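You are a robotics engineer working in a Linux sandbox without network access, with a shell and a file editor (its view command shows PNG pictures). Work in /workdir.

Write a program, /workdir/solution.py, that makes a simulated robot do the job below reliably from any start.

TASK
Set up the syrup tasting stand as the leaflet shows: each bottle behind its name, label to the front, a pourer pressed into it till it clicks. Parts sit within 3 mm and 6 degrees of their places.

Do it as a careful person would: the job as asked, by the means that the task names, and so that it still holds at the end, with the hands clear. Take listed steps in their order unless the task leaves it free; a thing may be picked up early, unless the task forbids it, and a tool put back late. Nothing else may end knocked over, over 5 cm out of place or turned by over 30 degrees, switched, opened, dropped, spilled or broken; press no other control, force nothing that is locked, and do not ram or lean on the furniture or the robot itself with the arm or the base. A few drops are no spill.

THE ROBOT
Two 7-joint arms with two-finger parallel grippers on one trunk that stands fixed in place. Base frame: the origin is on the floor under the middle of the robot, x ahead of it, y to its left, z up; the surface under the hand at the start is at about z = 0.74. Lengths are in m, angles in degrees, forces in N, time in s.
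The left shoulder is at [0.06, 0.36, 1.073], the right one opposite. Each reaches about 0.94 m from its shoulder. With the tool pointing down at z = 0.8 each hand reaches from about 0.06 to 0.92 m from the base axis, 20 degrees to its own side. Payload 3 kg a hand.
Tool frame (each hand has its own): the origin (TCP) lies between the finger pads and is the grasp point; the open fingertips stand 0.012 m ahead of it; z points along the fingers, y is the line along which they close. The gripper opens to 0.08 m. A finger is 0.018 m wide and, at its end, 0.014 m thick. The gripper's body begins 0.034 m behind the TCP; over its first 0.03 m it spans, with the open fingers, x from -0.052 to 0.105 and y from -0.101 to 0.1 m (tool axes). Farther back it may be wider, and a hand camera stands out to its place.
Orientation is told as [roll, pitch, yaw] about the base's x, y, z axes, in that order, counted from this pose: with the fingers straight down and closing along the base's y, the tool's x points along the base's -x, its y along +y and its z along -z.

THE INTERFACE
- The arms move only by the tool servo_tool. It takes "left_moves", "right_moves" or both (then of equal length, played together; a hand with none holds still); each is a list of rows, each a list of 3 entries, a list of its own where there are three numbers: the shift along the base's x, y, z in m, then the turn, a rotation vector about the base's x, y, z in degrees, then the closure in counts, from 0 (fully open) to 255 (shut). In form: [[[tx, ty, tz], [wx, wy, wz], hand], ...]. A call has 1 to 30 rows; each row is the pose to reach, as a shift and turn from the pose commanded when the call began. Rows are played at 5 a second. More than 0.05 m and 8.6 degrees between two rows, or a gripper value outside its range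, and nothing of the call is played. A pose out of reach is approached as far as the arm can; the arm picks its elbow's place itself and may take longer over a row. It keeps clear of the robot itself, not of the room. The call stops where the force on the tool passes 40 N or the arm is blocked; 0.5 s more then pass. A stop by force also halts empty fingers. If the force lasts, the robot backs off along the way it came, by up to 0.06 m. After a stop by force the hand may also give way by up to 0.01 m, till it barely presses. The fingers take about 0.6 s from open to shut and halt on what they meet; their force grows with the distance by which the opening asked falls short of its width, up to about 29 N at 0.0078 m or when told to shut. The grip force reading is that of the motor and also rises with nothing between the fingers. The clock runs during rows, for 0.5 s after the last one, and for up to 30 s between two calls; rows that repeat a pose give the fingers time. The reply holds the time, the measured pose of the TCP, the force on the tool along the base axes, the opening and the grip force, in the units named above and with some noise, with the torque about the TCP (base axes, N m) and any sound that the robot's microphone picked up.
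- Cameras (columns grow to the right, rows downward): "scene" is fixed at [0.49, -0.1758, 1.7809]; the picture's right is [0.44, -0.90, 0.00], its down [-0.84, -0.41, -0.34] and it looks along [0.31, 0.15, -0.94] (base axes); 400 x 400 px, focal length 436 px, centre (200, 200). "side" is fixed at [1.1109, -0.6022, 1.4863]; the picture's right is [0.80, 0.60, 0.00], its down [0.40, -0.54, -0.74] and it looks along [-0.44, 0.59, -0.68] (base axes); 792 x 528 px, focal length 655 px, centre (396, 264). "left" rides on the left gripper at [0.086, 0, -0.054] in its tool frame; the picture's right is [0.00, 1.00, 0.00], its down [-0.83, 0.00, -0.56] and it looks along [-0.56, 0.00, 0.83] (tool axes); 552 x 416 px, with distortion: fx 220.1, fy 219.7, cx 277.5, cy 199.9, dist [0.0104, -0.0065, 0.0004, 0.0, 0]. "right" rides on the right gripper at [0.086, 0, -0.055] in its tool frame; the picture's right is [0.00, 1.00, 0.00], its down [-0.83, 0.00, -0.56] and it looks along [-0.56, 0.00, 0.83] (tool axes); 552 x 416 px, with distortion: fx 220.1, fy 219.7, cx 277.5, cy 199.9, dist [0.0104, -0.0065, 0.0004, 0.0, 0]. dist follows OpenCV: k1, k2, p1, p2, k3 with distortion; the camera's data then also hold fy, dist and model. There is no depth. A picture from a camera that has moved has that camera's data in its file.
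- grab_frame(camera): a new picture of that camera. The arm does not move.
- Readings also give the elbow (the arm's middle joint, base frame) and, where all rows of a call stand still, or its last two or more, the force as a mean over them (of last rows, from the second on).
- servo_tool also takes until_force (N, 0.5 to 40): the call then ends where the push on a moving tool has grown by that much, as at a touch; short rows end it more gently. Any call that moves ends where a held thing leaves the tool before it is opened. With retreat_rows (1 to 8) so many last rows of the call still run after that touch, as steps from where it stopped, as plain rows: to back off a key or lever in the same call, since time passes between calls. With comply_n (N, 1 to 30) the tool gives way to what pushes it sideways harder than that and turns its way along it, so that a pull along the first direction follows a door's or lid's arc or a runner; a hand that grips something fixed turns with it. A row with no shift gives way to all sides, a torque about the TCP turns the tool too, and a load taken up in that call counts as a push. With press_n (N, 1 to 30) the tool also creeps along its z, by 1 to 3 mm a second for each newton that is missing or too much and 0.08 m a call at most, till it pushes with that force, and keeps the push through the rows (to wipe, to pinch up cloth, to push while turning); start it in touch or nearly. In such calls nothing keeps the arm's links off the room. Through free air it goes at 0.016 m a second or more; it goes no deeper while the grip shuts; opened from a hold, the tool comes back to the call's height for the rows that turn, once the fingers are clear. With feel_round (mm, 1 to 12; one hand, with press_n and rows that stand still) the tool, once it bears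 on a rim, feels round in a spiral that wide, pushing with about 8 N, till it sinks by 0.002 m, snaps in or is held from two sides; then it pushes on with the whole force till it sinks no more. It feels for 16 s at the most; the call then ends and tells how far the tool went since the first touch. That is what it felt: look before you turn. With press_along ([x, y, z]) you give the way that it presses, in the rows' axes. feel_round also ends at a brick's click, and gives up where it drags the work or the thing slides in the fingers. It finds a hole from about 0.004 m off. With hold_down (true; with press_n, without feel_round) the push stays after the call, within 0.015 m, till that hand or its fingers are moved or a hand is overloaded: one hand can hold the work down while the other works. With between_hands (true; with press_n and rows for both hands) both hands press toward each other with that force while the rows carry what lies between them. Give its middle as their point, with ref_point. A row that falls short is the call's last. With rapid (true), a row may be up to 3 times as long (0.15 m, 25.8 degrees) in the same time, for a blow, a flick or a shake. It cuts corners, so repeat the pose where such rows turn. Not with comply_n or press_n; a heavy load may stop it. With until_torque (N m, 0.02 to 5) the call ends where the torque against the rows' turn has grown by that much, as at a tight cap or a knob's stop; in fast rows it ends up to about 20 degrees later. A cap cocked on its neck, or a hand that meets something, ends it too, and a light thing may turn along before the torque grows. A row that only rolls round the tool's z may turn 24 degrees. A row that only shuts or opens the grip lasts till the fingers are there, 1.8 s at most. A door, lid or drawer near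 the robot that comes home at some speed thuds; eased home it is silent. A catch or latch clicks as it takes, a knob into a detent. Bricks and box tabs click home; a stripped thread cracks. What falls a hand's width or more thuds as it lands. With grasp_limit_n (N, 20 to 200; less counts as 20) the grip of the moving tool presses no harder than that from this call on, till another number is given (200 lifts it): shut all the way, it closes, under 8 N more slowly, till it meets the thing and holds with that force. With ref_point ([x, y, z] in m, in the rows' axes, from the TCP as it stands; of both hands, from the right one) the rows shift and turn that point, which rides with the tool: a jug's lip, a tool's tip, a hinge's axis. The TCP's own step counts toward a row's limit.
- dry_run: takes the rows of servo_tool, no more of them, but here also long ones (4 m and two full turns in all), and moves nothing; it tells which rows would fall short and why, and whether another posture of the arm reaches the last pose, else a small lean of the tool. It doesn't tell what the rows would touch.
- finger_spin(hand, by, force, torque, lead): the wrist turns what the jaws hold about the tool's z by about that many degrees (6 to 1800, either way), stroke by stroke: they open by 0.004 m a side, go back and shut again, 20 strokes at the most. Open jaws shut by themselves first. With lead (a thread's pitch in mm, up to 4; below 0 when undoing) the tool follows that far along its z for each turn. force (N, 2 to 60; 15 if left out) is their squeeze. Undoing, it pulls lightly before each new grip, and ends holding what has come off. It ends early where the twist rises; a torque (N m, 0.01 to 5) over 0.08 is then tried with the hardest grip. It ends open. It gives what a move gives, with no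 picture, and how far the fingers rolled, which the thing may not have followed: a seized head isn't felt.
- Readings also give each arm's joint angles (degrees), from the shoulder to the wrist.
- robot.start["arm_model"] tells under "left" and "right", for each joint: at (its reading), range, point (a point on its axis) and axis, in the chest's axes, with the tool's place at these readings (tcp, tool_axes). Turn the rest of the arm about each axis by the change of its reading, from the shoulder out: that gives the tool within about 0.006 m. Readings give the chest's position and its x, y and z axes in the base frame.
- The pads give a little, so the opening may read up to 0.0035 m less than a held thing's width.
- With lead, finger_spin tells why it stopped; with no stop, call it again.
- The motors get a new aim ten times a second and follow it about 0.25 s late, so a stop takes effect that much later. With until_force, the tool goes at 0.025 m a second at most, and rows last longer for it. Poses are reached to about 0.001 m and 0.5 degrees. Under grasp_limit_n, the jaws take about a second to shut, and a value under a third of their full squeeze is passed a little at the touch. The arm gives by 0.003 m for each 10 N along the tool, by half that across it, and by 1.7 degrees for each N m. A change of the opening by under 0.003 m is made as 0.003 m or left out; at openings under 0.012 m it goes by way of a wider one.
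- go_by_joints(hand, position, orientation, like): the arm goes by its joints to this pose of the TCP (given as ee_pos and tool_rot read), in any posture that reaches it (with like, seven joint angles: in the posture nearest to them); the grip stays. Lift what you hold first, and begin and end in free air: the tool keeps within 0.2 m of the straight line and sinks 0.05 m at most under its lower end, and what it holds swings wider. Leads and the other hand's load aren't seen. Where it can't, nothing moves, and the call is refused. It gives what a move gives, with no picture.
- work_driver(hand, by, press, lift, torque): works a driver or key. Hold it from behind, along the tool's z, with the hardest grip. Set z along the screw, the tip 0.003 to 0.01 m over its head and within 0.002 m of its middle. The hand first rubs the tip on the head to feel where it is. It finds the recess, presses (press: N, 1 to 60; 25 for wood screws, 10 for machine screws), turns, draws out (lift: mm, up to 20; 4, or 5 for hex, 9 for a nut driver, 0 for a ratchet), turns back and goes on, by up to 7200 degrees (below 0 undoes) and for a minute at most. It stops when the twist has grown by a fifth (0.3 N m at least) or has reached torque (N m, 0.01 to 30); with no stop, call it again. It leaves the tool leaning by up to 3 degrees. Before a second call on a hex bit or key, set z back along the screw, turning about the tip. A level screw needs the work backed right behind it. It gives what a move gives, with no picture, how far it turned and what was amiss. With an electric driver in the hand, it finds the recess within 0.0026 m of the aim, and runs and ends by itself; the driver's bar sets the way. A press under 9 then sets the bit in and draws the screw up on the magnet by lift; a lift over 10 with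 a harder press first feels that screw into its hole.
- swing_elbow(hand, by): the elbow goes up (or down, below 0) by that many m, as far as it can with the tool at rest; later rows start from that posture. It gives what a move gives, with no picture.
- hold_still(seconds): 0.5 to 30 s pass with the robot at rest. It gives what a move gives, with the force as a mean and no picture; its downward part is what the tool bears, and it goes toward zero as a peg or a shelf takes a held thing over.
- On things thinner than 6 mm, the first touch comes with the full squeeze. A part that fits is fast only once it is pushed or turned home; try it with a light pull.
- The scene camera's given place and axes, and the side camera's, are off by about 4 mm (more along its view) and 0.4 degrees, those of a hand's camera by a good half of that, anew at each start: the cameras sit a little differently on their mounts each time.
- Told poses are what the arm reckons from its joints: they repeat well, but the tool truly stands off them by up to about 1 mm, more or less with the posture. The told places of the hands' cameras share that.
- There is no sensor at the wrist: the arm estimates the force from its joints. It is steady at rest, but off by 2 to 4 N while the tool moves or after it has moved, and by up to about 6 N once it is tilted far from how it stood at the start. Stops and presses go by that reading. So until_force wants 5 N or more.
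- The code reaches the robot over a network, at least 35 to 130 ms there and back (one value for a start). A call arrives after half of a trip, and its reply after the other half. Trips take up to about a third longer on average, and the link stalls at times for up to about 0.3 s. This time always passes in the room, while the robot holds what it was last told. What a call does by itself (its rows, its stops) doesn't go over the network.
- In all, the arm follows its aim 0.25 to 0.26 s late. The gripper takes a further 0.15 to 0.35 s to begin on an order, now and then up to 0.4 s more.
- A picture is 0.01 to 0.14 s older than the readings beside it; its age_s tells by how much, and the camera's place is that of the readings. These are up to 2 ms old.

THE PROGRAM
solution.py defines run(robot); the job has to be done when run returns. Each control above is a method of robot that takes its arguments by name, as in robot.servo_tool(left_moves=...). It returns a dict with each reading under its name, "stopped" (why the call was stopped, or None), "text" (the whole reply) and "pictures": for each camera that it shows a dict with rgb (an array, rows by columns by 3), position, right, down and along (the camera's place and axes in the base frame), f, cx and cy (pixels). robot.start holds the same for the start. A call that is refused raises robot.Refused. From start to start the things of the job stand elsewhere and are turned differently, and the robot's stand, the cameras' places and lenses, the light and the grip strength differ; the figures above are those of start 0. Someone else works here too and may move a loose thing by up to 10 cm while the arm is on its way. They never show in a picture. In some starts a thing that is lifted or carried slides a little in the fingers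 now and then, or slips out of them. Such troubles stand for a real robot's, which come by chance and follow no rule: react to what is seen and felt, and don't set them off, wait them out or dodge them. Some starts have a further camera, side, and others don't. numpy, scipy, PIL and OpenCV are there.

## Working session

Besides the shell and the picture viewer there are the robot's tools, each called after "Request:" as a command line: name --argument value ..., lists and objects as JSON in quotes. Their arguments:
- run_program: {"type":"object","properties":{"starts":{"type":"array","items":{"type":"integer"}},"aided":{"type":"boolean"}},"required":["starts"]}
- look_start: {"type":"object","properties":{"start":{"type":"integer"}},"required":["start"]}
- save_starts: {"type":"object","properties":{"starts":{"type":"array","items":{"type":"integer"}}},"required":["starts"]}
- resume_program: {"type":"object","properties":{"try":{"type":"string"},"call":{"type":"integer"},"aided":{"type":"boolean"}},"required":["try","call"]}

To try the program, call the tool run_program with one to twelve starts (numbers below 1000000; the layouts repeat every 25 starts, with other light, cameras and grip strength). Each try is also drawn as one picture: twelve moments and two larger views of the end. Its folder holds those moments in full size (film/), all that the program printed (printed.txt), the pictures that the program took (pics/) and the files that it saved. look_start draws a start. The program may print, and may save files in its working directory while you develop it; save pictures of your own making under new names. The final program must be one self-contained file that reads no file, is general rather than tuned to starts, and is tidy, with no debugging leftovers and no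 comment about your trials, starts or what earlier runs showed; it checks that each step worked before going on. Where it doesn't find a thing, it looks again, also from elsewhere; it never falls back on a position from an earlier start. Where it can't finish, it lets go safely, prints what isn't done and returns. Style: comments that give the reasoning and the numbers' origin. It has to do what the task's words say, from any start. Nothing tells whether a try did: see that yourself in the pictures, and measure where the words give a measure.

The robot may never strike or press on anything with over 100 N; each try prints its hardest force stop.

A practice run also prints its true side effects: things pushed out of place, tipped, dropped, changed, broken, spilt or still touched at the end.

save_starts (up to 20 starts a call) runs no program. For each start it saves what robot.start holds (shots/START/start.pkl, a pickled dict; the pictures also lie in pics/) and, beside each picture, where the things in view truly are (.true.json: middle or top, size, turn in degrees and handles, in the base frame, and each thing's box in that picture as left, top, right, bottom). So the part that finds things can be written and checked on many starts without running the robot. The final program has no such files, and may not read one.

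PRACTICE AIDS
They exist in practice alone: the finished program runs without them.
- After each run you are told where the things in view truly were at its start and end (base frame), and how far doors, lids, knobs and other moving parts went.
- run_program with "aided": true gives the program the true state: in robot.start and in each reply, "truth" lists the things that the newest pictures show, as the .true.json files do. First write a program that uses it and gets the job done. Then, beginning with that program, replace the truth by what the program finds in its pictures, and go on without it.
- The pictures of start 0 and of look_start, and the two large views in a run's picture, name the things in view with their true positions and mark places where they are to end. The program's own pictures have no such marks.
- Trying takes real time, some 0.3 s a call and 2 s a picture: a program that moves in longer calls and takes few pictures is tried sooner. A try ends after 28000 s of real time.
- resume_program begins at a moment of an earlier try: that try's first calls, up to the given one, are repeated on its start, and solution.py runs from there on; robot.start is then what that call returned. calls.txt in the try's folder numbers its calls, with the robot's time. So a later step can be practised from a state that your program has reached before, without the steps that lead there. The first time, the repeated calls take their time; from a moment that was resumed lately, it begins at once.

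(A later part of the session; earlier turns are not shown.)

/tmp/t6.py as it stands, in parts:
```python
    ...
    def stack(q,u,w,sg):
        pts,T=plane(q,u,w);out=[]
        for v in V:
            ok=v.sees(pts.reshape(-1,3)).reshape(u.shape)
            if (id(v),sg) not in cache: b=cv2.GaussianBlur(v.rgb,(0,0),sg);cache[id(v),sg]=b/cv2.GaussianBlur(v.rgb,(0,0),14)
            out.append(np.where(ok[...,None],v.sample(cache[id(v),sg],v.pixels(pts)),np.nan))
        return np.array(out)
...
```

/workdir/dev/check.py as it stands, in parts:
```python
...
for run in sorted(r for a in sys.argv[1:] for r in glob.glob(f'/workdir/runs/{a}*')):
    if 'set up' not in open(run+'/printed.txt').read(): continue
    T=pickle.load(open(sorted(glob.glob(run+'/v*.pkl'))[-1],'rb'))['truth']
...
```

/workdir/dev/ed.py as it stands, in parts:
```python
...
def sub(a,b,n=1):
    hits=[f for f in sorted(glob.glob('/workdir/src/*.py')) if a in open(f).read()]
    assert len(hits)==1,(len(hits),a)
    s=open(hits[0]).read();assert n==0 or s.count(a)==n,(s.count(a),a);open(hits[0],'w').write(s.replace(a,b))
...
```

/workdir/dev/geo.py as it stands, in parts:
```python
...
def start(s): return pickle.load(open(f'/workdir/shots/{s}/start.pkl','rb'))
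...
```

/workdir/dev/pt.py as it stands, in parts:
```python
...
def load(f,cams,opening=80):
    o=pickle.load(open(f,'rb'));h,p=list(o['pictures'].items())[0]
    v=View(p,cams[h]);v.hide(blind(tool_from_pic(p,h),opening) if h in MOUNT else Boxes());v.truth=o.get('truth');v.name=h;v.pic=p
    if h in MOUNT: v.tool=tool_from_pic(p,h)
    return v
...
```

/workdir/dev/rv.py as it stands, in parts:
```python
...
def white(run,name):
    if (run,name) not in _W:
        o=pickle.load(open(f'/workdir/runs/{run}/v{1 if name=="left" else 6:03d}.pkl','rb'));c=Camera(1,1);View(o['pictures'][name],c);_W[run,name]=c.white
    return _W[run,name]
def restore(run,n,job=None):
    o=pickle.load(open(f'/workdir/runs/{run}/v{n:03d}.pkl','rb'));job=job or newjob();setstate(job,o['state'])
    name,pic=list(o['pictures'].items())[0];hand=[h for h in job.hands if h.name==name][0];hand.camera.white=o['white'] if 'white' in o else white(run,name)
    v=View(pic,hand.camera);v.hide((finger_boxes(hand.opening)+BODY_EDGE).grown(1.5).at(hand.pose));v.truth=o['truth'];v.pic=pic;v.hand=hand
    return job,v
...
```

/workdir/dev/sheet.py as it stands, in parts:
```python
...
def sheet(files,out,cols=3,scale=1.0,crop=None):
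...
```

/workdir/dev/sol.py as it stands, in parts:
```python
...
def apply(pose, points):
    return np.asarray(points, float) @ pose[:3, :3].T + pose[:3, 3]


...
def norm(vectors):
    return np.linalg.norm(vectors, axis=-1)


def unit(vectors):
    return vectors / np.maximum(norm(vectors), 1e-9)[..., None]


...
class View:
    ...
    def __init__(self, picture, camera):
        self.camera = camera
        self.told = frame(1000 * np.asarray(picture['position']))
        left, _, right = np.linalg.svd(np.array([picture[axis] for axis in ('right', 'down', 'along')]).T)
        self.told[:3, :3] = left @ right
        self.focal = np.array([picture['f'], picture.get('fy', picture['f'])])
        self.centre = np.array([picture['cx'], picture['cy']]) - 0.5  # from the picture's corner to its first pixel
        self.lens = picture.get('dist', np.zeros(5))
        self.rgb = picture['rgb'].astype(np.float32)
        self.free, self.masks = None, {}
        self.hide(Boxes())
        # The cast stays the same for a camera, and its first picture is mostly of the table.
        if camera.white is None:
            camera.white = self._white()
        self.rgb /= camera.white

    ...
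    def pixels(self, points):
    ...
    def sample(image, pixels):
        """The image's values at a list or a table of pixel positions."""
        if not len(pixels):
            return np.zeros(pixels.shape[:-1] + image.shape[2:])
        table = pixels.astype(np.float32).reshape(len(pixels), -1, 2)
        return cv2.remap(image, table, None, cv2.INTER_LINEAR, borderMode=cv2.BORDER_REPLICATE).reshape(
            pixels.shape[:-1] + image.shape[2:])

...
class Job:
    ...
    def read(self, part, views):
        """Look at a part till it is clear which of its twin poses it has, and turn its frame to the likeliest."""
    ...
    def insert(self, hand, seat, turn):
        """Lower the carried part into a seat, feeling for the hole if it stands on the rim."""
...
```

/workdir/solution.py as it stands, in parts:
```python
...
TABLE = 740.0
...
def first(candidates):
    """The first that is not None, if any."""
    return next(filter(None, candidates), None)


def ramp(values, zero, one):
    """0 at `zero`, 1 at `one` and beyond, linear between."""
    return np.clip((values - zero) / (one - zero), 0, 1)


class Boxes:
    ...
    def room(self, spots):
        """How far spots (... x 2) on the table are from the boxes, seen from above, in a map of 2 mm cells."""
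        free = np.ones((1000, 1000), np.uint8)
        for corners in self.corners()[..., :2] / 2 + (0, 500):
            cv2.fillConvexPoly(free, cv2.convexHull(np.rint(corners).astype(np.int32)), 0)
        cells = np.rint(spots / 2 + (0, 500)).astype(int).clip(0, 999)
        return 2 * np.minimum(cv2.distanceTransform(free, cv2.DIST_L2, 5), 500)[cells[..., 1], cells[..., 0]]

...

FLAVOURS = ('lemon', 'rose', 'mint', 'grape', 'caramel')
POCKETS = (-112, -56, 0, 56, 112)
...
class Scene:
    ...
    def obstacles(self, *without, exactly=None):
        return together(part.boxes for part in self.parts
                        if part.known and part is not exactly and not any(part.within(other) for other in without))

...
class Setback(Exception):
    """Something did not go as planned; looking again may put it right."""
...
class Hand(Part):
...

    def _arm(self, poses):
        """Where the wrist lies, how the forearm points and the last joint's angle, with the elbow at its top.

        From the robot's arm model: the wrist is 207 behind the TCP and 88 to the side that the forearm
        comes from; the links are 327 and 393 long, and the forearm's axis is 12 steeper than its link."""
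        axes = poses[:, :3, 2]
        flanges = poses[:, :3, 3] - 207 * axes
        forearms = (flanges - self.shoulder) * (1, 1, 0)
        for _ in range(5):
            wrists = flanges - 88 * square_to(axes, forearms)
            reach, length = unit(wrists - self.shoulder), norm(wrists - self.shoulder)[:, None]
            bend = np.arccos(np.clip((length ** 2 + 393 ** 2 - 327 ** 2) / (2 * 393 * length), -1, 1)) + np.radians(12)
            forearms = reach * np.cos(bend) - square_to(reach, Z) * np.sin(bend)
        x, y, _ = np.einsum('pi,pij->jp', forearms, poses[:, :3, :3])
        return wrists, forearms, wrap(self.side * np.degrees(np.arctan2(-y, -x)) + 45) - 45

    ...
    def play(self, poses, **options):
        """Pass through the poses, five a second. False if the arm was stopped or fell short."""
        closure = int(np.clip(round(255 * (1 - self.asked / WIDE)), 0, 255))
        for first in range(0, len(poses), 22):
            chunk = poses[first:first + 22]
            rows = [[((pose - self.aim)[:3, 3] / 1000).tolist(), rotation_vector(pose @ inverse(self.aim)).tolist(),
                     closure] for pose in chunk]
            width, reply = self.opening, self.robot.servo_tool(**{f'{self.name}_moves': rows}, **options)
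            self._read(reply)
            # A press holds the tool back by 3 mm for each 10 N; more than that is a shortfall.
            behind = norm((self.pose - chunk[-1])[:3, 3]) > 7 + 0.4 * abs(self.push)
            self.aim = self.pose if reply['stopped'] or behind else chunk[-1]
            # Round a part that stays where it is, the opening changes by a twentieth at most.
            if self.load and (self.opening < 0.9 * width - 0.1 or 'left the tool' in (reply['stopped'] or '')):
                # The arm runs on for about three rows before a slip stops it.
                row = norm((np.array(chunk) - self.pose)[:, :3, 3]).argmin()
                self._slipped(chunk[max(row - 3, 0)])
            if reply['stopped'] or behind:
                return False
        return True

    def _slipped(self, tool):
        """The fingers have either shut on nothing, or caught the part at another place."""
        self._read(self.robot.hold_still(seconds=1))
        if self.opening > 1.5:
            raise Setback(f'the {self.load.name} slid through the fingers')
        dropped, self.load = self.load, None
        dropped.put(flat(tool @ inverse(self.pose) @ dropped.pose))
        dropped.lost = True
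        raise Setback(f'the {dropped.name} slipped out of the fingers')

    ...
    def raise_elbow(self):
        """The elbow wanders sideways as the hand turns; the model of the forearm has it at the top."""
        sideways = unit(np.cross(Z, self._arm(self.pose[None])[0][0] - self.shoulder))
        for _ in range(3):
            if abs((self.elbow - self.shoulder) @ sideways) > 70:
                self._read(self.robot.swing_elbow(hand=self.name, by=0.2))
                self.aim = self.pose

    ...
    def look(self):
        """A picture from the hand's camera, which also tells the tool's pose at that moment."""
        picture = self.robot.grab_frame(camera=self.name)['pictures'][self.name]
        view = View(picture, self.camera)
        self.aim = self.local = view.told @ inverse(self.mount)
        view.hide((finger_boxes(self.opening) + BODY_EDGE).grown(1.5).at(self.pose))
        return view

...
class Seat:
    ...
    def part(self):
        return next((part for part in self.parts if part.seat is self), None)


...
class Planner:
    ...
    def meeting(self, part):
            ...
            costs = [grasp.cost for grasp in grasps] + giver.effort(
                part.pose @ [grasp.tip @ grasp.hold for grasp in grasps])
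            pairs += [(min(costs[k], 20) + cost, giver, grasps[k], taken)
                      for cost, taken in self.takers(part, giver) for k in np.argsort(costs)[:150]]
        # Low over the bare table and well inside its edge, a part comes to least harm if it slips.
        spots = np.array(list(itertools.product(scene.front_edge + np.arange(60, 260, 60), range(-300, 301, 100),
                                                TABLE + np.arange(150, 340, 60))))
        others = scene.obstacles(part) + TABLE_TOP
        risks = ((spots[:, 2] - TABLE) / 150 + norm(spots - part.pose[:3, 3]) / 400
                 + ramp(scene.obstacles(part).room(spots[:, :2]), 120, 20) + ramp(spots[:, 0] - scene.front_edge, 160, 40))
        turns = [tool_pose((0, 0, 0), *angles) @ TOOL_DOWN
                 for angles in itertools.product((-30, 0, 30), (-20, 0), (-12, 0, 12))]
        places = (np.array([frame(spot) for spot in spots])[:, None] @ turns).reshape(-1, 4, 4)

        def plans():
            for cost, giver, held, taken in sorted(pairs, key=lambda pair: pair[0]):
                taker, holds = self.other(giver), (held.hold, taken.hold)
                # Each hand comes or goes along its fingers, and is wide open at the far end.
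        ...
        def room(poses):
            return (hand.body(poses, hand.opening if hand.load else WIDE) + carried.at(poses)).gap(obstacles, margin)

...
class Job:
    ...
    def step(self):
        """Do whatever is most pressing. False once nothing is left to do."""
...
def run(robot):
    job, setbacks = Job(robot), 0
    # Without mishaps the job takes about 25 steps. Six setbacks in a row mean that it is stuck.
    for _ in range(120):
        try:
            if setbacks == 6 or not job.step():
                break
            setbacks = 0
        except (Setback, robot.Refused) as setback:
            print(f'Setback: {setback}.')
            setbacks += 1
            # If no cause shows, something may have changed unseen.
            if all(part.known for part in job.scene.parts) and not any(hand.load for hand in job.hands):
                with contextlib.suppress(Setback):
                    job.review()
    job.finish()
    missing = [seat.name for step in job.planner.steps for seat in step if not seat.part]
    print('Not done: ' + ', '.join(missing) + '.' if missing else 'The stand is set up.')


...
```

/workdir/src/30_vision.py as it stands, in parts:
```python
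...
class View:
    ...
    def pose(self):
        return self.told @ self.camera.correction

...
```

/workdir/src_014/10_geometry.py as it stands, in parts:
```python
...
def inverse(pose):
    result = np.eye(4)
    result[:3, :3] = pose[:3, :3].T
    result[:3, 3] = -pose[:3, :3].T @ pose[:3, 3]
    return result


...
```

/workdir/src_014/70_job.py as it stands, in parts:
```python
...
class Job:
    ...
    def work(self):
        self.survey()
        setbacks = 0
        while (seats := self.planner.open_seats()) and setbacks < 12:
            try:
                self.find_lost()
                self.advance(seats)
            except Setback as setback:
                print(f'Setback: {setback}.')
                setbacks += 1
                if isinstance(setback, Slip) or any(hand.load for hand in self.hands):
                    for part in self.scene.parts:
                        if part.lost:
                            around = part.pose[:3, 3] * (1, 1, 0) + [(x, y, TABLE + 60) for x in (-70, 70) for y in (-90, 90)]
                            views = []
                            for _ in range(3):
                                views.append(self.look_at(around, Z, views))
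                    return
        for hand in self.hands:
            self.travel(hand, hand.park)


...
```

View /tmp/z.png

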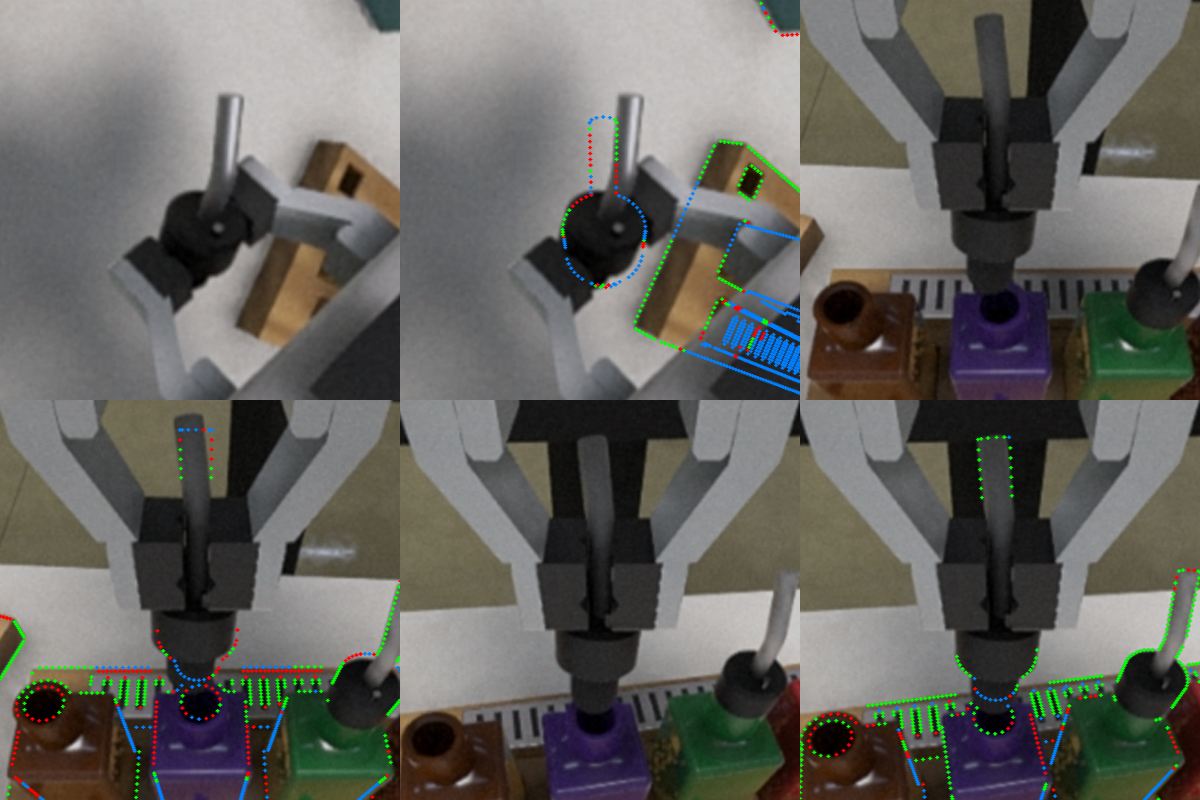

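```bash
cd /workdir; ls runs/022_start37 | grep -v "^v" ; ls runs/022_start37/film | head -20; sed -n '1173,1222p;2660,2707p' runs/022_start37/log.txt | grep "> " | sed 's/ q \[[^]]*\]//' | cut -c1-170; cat dev/lifts.py; python3 dev/lifts.py 022
```

```text
calls.txt
end.pkl
film
film.png
log.txt
pics
printed.txt
solution.py
00_0s.png
01_41s.png
02_106s.png
03_178s.png
04_250s.png
05_361s.png
06_558s.png
07_787s.png
08_987s.png
09_1158s.png
10_1438s.png
11_1679s.png
[ 254  553.7]          > servo r 4r  [669.2 -74.1 933.8] [ 0.   0.1 -5.3] F [ 1.7 -0.4 -1. ] w80.0 
[ 255  555.9]          > servo r 8r  [ 655.3 -287.9  864.5] [  0.    0.4 -14.2] F [-0.6 -1.3 -1. ] w80.0 
[ 257  558.3]          > servo r 3r  [ 657.8 -287.1  845.2] [ -0.2   0.  -14.4] F [-0.7 -1.5 -1.2] w80.0 
[ 259  560.9]          > servo r 1r  [ 657.7 -287.1  845.2] [ -0.2   0.  -14.4] F [-0.7 -1.6 -1.2] w16.3 
[ 260  562.1]          > servo r 3r {'until_force': 7.0} [ 657.  -287.9  843.9] [ -0.2   0.  -14.4] F [-0.2 -1.3 -1. ] w16.3 
[ 261  565.3]          > servo r 13r {'until_force': 7.0} [ 657.4 -287.9  789.2] [  0.2  -0.2 -14.4] F [ 0.7 -1.9 -0.8] w16.3 
[ 262  566.5]          > servo r 1r  [ 657.3 -287.9  789.1] [  0.2  -0.2 -14.4] F [ 0.8 -1.9 -0.9] w6.1 
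[ 263  568.6]        > servo r 7r  [ 657.1 -287.8  823.9] [  0.2  -0.2 -14.4] F [ 1.5 -1.1 -1.5] w6.1 
[ 264  570.1]        > servo r 6r  [ 682.4 -202.8  906.6] [  0.1  -0.3 -13.3] F [ 0.6  0.3 -1.1] w0.0 stopped in row 4 (right hand): the held thing left the tool; the com
[ 454 1147.1]            > servo l 18r  [ 529.5  560.8 1049.8] [ 0.2 -0.1  0. ] F [ 0.9 -0.2 -0.7] w79.8 
[ 455 1149.9]          > servo r 10r  [ 644.5 -330.9  866.7] [ -0.2  -0.1 -14.7] F [ 0.2 -0.5 -0.8] w80.0 
[ 457 1151.9]          > servo r 3r  [ 646.2 -330.9  844. ] [  0.2  -0.3 -14.2] F [ 0.2 -0.8  1.5] w80.0 
[ 459 1154.0]          > servo r 1r  [ 646.2 -331.1  844.2] [  0.4   0.  -14.1] F [ 1.1 -0.7  1.2] w15.8 
[ 460 1155.2]          > servo r 3r {'until_force': 7.0} [ 646.3 -331.   844.2] [ -0.1   0.2 -14.7] F [ 0.4 -0.5  0.2] w15.8 
[ 461 1158.5]          > servo r 13r {'until_force': 7.0} [ 646.6 -332.   790.2] [ -0.1   0.2 -14.6] F [ 1.3 -0.2  0.2] w15.8 
[ 462 1159.7]          > servo r 1r  [ 646.6 -332.   790.2] [ -0.1   0.2 -14.7] F [ 1.3 -0.2  0.2] w5.8 
[ 463 1161.7]        > servo r 7r  [ 646.7 -331.7  825.1] [ -0.1   0.3 -14.7] F [ 1.4 -1.5 -2.3] w5.8 
[ 464 1163.2]        > servo r 5r  [ 673.1 -259.3  908. ] [ 0.   0.3 -2.7] F [ 1.3 -1.5 -2.3] w0.0 stopped in row 5 (right hand): the held thing left the tool; the comman
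"""lifts.py PREFIX... : per run the sequence of lifts; * real slip, ~ slid (by truth), _ practice drop"""
import re,glob,sys,numpy as np
for f in sorted(sum((glob.glob(f'/workdir/runs/{p}*/log.txt') for p in sys.argv[1:]),[])):
    out=[];first=False
    for l in open(f).read().splitlines():
        if m:=re.search(r'\] +take (\w+) (.*?) G',l): out.append({'grid':'G','bottle':'B','pourer':'p','post':'T','sign':'S','base':'b'}[m[2].split()[-1]]);first=True
        elif 'left the tool' in l and '> servo' in l and out: out[-1]+='*'
        elif 'DROP' in l: out[-1]+='_'
        elif 'did not get hold' in l and out and '!' not in out[-1]: out[-1]+='!'
        elif first and (m:=re.search(r'jaws d\[.*?\]\[.*?\] n\d+ s[\d.]+ E\[(.*?)\]',l)):
            first=False
            if float(m[1].split()[2])>3.5: out[-1]+='~'
    s=' '.join(out)
    if '*' in s or '~' in s or len(sys.argv)==2: print(f.split('/')[-2],s)
022_start31 G b G B B B B B B p p~ p p p p T T S S
022_start33 G G* G b B~ B B* B~ B* B B B B p p p~ p p T T S
022_start37 G G B B B B~ B B p p p p* p! p p p*
022_start43 G b B* B B B B B B* B B B p p p p p T T S
022_start44 G b B B B B B p p p p p T T S S
022_start52 G B b B B B B B B B p p p p p T T S
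022_start56 G b G B~ B B B B B B p p p p p T T S
022_start59 G b B B~ B B B* B B B p p p p p T T S
022_start75 G B b B B B B B*~ B p p p p p T T S
022_start78 G* G B b b B B B B B p p p p p T T S
022_start83 G G b b B B B B* B B p p p p p T T S
022_start85 G b b B B B B B p p p p~ p p T T S
```

View /workdir/runs/022_start37/film/06_558s.png

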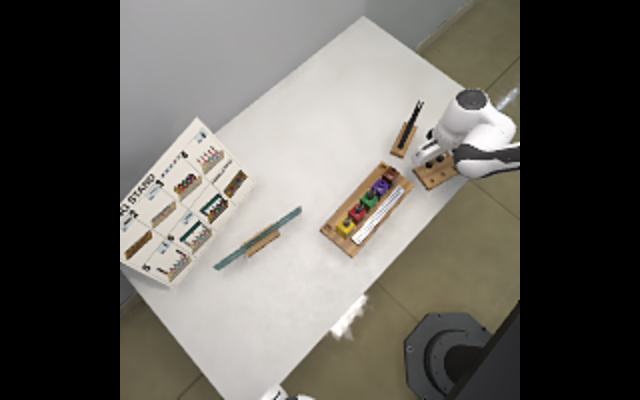

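```bash
cd /workdir; cat dev/build.py dev/ed.py; head -30 solution.py; grep -n "first(" src/*.py; cat dev/all.sh; python3 -m pyflakes --version; python3 -m pycodestyle --version; python3 --version
```

```text
import glob,sys
def source(): return ''.join(open(f).read() for f in sorted(glob.glob('/workdir/src/*.py')))
def build(extra=''):
    open('/workdir/dev/sol.py','w').write(source())
if __name__=='__main__':
    build()
    open('/workdir/solution.py','w').write(source().rstrip()+'\n'+''.join('\n\n'+open(f).read() for f in sys.argv[1:]))
import glob
def sub(a,b,n=1):
    hits=[f for f in sorted(glob.glob('/workdir/src/*.py')) if a in open(f).read()]
    assert len(hits)==1,(len(hits),a)
    s=open(hits[0]).read();assert n==0 or s.count(a)==n,(s.count(a),a);open(hits[0],'w').write(s.replace(a,b))
def cut(a,b,new):
    """replace from a up to (not including) b"""
    hits=[f for f in sorted(glob.glob('/workdir/src/*.py')) if a in open(f).read()]
    assert len(hits)==1,(len(hits),a)
    s=open(hits[0]).read();assert s.count(a)==1,a;i=s.index(a);j=s.index(b,i+1) if b else len(s);open(hits[0],'w').write(s[:i]+new+s[j:])
import collections
import contextlib
import copy
import functools
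import itertools

import cv2
import numpy as np
from numpy.linalg import inv as inverse
from scipy.linalg import block_diag
from scipy.ndimage import gaussian_filter1d
from scipy.sparse import coo_matrix
from scipy.sparse.csgraph import dijkstra
from scipy.spatial.transform import Rotation

# ---------------------------------------------------------------- geometry
# Lengths are in mm and angles in degrees throughout; a pose is a 4 x 4 matrix.

X, Y, Z = np.eye(3)
TABLE = 740.0


def frame(at=(0, 0, 0), turn=(0, 0, 0)):
    """The pose at a point, turned by a rotation vector."""
    pose = np.eye(4)
    pose[:3, :3] = cv2.Rodrigues(np.radians(np.array(turn, float)))[0]
    pose[:3, 3] = at
    return pose


src/10_geometry.py:82:def first(candidates):
src/60_plan.py:290:        return first(self.set_aside(part, part.boxes.grown(30), rest, near=(640, 0)) for rest in rests)
src/60_plan.py:403:            stroke = first((part, hand, way[0], shift) for hand, way in ways
src/70_job.py:408:            move = first(detours) or move
cd /workdir; export OMP_NUM_THREADS=1 OPENBLAS_NUM_THREADS=1
(python3 dev/plansim.py 0 2 4 6 8 10 12 14 16 18 20 22 24 > /tmp/p0.txt 2>&1 & sleep 2; python3 dev/plansim.py 1 3 5 7 9 11 13 15 17 19 21 23 > /tmp/p1.txt 2>&1; wait); sort -n /tmp/p0.txt /tmp/p1.txt | sed -E 's/ ?(lem|ros|min|gra|car)L0\.[0-9]//g; s/ (pou|pos)[RL]0\.[0-9]//g'
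Python 3.13.15
python3.13: No module named pyflakes
python3.13: No module named pycodestyle
```

```bash
cd /workdir; ls runs | sed 's/_start/ /' | awk '{a[$1]=a[$1]" "$2} END{for(k in a) print k":"a[k]}' | sort | tail -14; df -h /workdir | tail -1; du -sh runs; cat > /tmp/names.py <<'E'
import sys;sys.path.insert(0,'/workdir/dev')
from rv import *
import glob,os
best={}
for d in sorted(glob.glob('/workdir/runs/0[12]*_start*')):
    s=int(d.split('start')[1]);vs=sorted(glob.glob(d+'/v*.pkl'))
    if len(vs)>40 and 'set up' in open(d+'/printed.txt').read(): best[s%25]=(os.path.basename(d),len(vs))
ims=[]
for k in sorted(best):
    run,n=best[k];cands=[]
    for m in range(n,max(n-45,10),-1):
        try:o=pickle.load(open(f'/workdir/runs/{run}/v{m:03d}.pkl','rb'))
        except Exception: continue
        pic=list(o['pictures'].values())[0];b=o['state']['parts'][0][1];e=apply(inverse(b),1000*np.array(pic['position']))
        cands.append((unit(e-(0,-68,14))@(0,-1,0)/norm(e)*(np.array(pic['along'])@unit(b[:3,3]-1000*np.array(pic['position']))>.8),m))
    job,v=restore(run,max(cands)[1]);b=job.scene.base.pose
    xs=np.arange(-165,165,.5);zs=np.arange(90,-4,-1.)
    P=np.stack(np.meshgrid(xs,[-68],zs,indexing='ij'),-1)[:,0].transpose(1,0,2)
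    zs=np.arange(60,-4,-.6);P=np.stack(np.meshgrid(xs,[-68],zs,indexing='ij'),-1)[:,0].transpose(1,0,2)
    im=np.ascontiguousarray(np.clip(v.sample(v.rgb,v.pixels(apply(b,P)))[...,::-1]*220,0,255).astype(np.uint8));cv2.putText(im,str(k),(2,20),0,.7,(0,0,255),2);ims.append(im)
print(sorted(best));sheet(ims,'/tmp/names.png',2,1)
E
python3 /tmp/names.py
```

```text
009: 0 1 11 12 13 16 2 3 4 6 8 9
010: 10 5
011: 10 5
012: 0 10 5 7
013: 0 10 3 4 5 7
014: 25 26 27 29 30 31 33 34 36 37 43 44
015: 0 31 33 37 43 44
016: 33
017: 29
018: 33
019: 50 51 52 53 54 55 56 57 58 59 60 61
020: 62 63 64 65 66 67 68 69 70 71 72 73
021: 74 75 76 77 78 79 80 81 82 83 84 85
022: 31 33 37 43 44 52 56 59 75 78 83 85
/dev/vda        252G  9.5G   72G  12% /
7.9G	runs
[0, 1, 2, 3, 4, 5, 6, 7, 8, 9, 10, 11, 18, 19, 21, 22, 23, 24]
```

View /tmp/names.png

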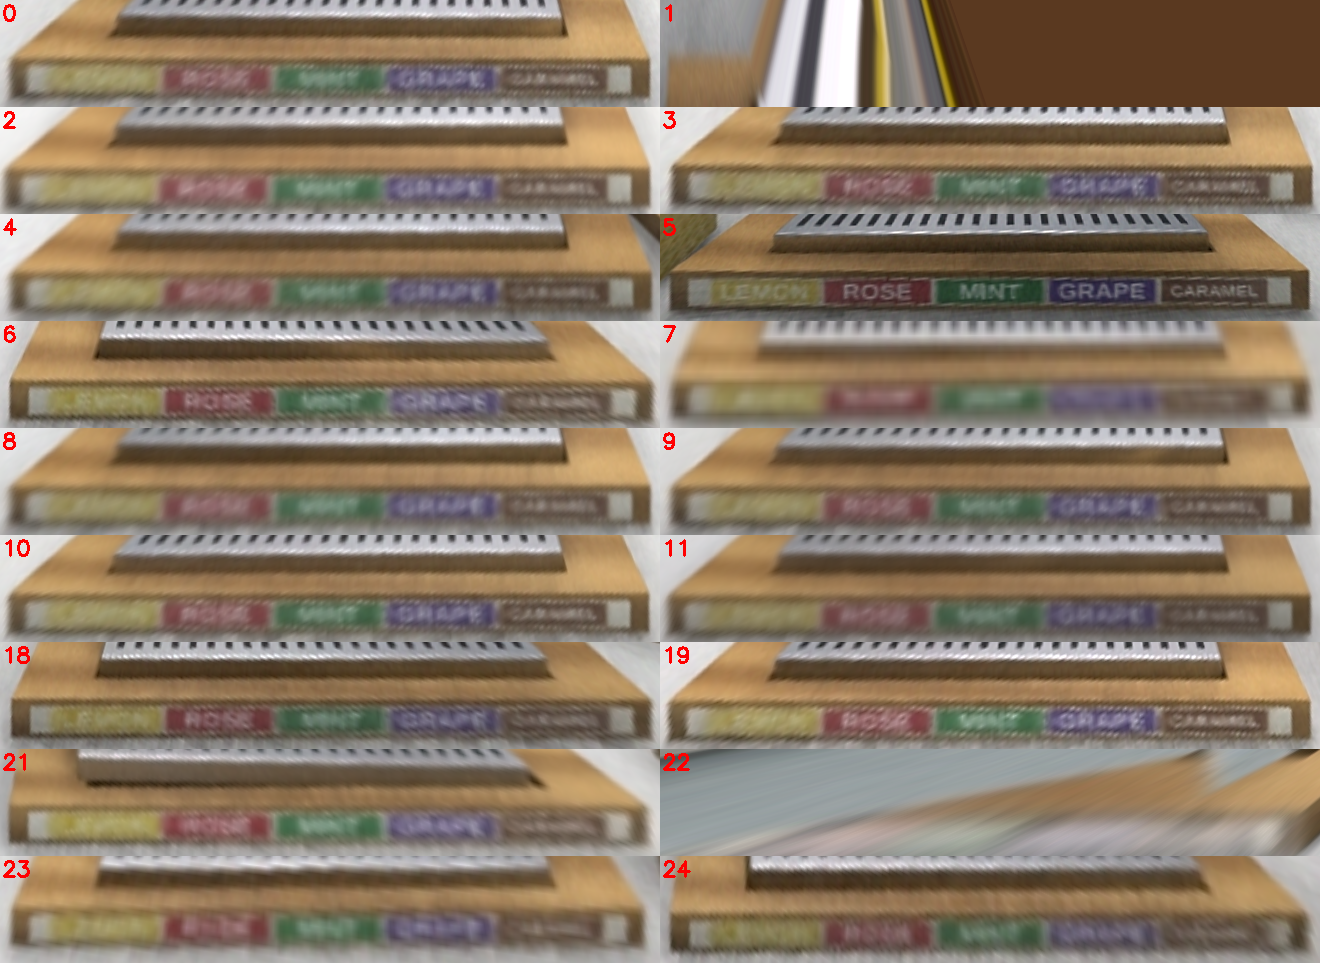

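```bash
cd /workdir; rm -rf src_022; cp -r src src_022; for s in 62 63 64 65 66 67 70; do echo $s $(tail -1 runs/020_start$s/printed.txt | cut -c1-150) $(ls runs/020_start$s/v*.pkl | wc -l); done
cat > /tmp/e.py <<'E'
import sys;sys.path.insert(0,'/workdir/dev')
from ed import *
sub('import collections\nimport contextlib','''"""Sets up the syrup tasting stand in the leaflet's order: drip grid, bottles, pourers, posts, sign.

The hand cameras survey the table. Each thing is found by its colour, and its pose is refined by fitting the
edges of a model to the pictures. A planner picks hands, grasps and ways that are in reach and touch nothing,
and has the base slid nearer if the arms cannot reach all of it. Each part is looked at again before it is
taken and before it is lowered, and the stand is inspected after each step. Whatever has been moved or has
slipped is searched for and brought back."""

import collections
import contextlib''')
sub('def first(candidates):','def first_of(candidates):')
sub('return first(self.set_aside','return first_of(self.set_aside')
sub('''stroke = first((part, hand, way[0], shift) for hand, way in ways
                           if''','''stroke = first_of((part, hand, way[0], shift) for hand, way in ways
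                              if''')
sub('move = first(detours)','move = first_of(detours)')
sub('''        risks = ((spots[:, 2] - TABLE) / 150 + norm(spots - part.pose[:3, 3]) / 400
                 + ramp(scene.obstacles(part).room(spots[:, :2]), 120, 20) + ramp(spots[:, 0] - scene.front_edge, 160, 40))''',
'''        risks = ((spots[:, 2] - TABLE) / 150 + ramp(spots[:, 0] - scene.front_edge, 160, 40)
                 + ramp(scene.obstacles(part).room(spots[:, :2]), 120, 20) + norm(spots - part.pose[:3, 3]) / 400)''')
sub("FLAVOURS = ('lemon', 'rose', 'mint', 'grape', 'caramel')","FLAVOURS = ('lemon', 'rose', 'mint', 'grape', 'caramel')  # as printed on the base's front, from left to right")
sub('''    def _arm(self, poses):''','''    def _call(self, control, **arguments):
        try:
            return getattr(self.robot, control)(**arguments)
        except self.robot.Refused as refusal:
            raise Setback(f'the robot refused to {control}: {refusal}') from refusal

    def _arm(self, poses):''')
sub("self.robot.servo_tool(**{f'{self.name}_moves': rows}, **options)","self._call('servo_tool', **{f'{self.name}_moves': rows}, **options)")
sub("self.robot.hold_still(seconds=1)","self._call('hold_still', seconds=1)")
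sub("self.robot.swing_elbow(hand=self.name, by=0.2)","self._call('swing_elbow', hand=self.name, by=0.2)")
sub("self.robot.grab_frame(camera=self.name)","self._call('grab_frame', camera=self.name)")
sub("except (Setback, robot.Refused) as setback:","except Setback as setback:")
s=open('/workdir/src/30_vision.py').read().rstrip()+'\n';open('/workdir/src/30_vision.py','w').write(s)
E
python3 /tmp/e.py; python3 dev/build.py; grep -n -B4 "^class Floorplan" solution.py | cut -c1-80; awk 'length>120{print FILENAME": "FNR": "length}' solution.py; python3 - <<'E'
import re
s=open('/workdir/solution.py').read()
print('triple blanks',[s[:m.start()].count('\n') for m in re.finditer(r'\n\n\n\n',s)])
print('def w/o two blanks',[s[:m.start()].count('\n')+2 for m in re.finditer(r'[^\n]\n\n?(def|class) ',s)])
import ast,collections
t=ast.parse(s);names=collections.Counter(re.findall(r'\w+',s))
print('once',[n.name for n in ast.walk(t) if isinstance(n,(ast.FunctionDef,ast.ClassDef)) and names[n.name]<2],[n.id for n in ast.walk(t) if isinstance(n,ast.Name) and isinstance(n.ctx,ast.Store) and names[n.id]<2],[n.attr for n in ast.walk(t) if isinstance(n,ast.Attribute) and isinstance(n.ctx,ast.Store) and names[n.attr]<2])
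E
```

```text
62 Not done: the left post in its socket, the right post in its socket, the sign in the posts. 101
63 Not done: the sign in the posts. 187
64 Not done: the left post in its socket, the sign in the posts. 95
65 Not done: the sign in the posts. 124
66 Not done: the caramel bottle in its pocket, a pourer in the lemon bottle, a pourer in the rose bottle, a pourer in the mint bottle, a pourer in the gr 120
67 Not done: the sign in the posts. 84
70 Not done: the drip grid in its trough, the lemon bottle in its pocket, the rose bottle in its pocket, the mint bottle in its pocket, the grape bottle 60
712-    return {part: (int((owner == k).sum()), met[owner == k].sum() / max(1, (
713-            for k, part in enumerate(others)}
714-
715-
716:class Floorplan:
triple blanks []
def w/o two blanks [479]
once ['run', '__add__'] [] []
```

```bash
cd /workdir; sed -n 476,481p solution.py | cut -c1-100; python3 dev/build.py dev/tail.py; timeout 200 python3 dev/plansim.py 12 15 | cut -c1-300
```

```text
@functools.cache
def finger_boxes(opening):
    """Both fingers in the tool frame; they slant outward toward the gripper's body."""
    finger = together(block(*limits) for limits in (
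12 19s PARK-driR7.0^203 driR0.3 BASE(702,-35,-87)[l15:0.1] carL0.9 graR0.0 minL0.0 rosL0.0 lemL0.0 pouR0.3 pouR0.0 pouR0.2 pouR0.0 pouR0.0 posR0.0 posR1.3 sigL2.1 (690,-35,-93) ['113r40', '101r83', '37r41']
15 16s driL0.0 BASE(754,-3,-92)[l15:0.1] carL0.6 graL0.0 minL0.0 rosL0.0 lemL0.0 pouR0.8 pouR0.6 pouR0.1 pouR0.0 pouR0.0 posR1.1 posR2.4p30 sigL1.0 (682,-3,-92) ['133r45', '113r88', '33r40']
```

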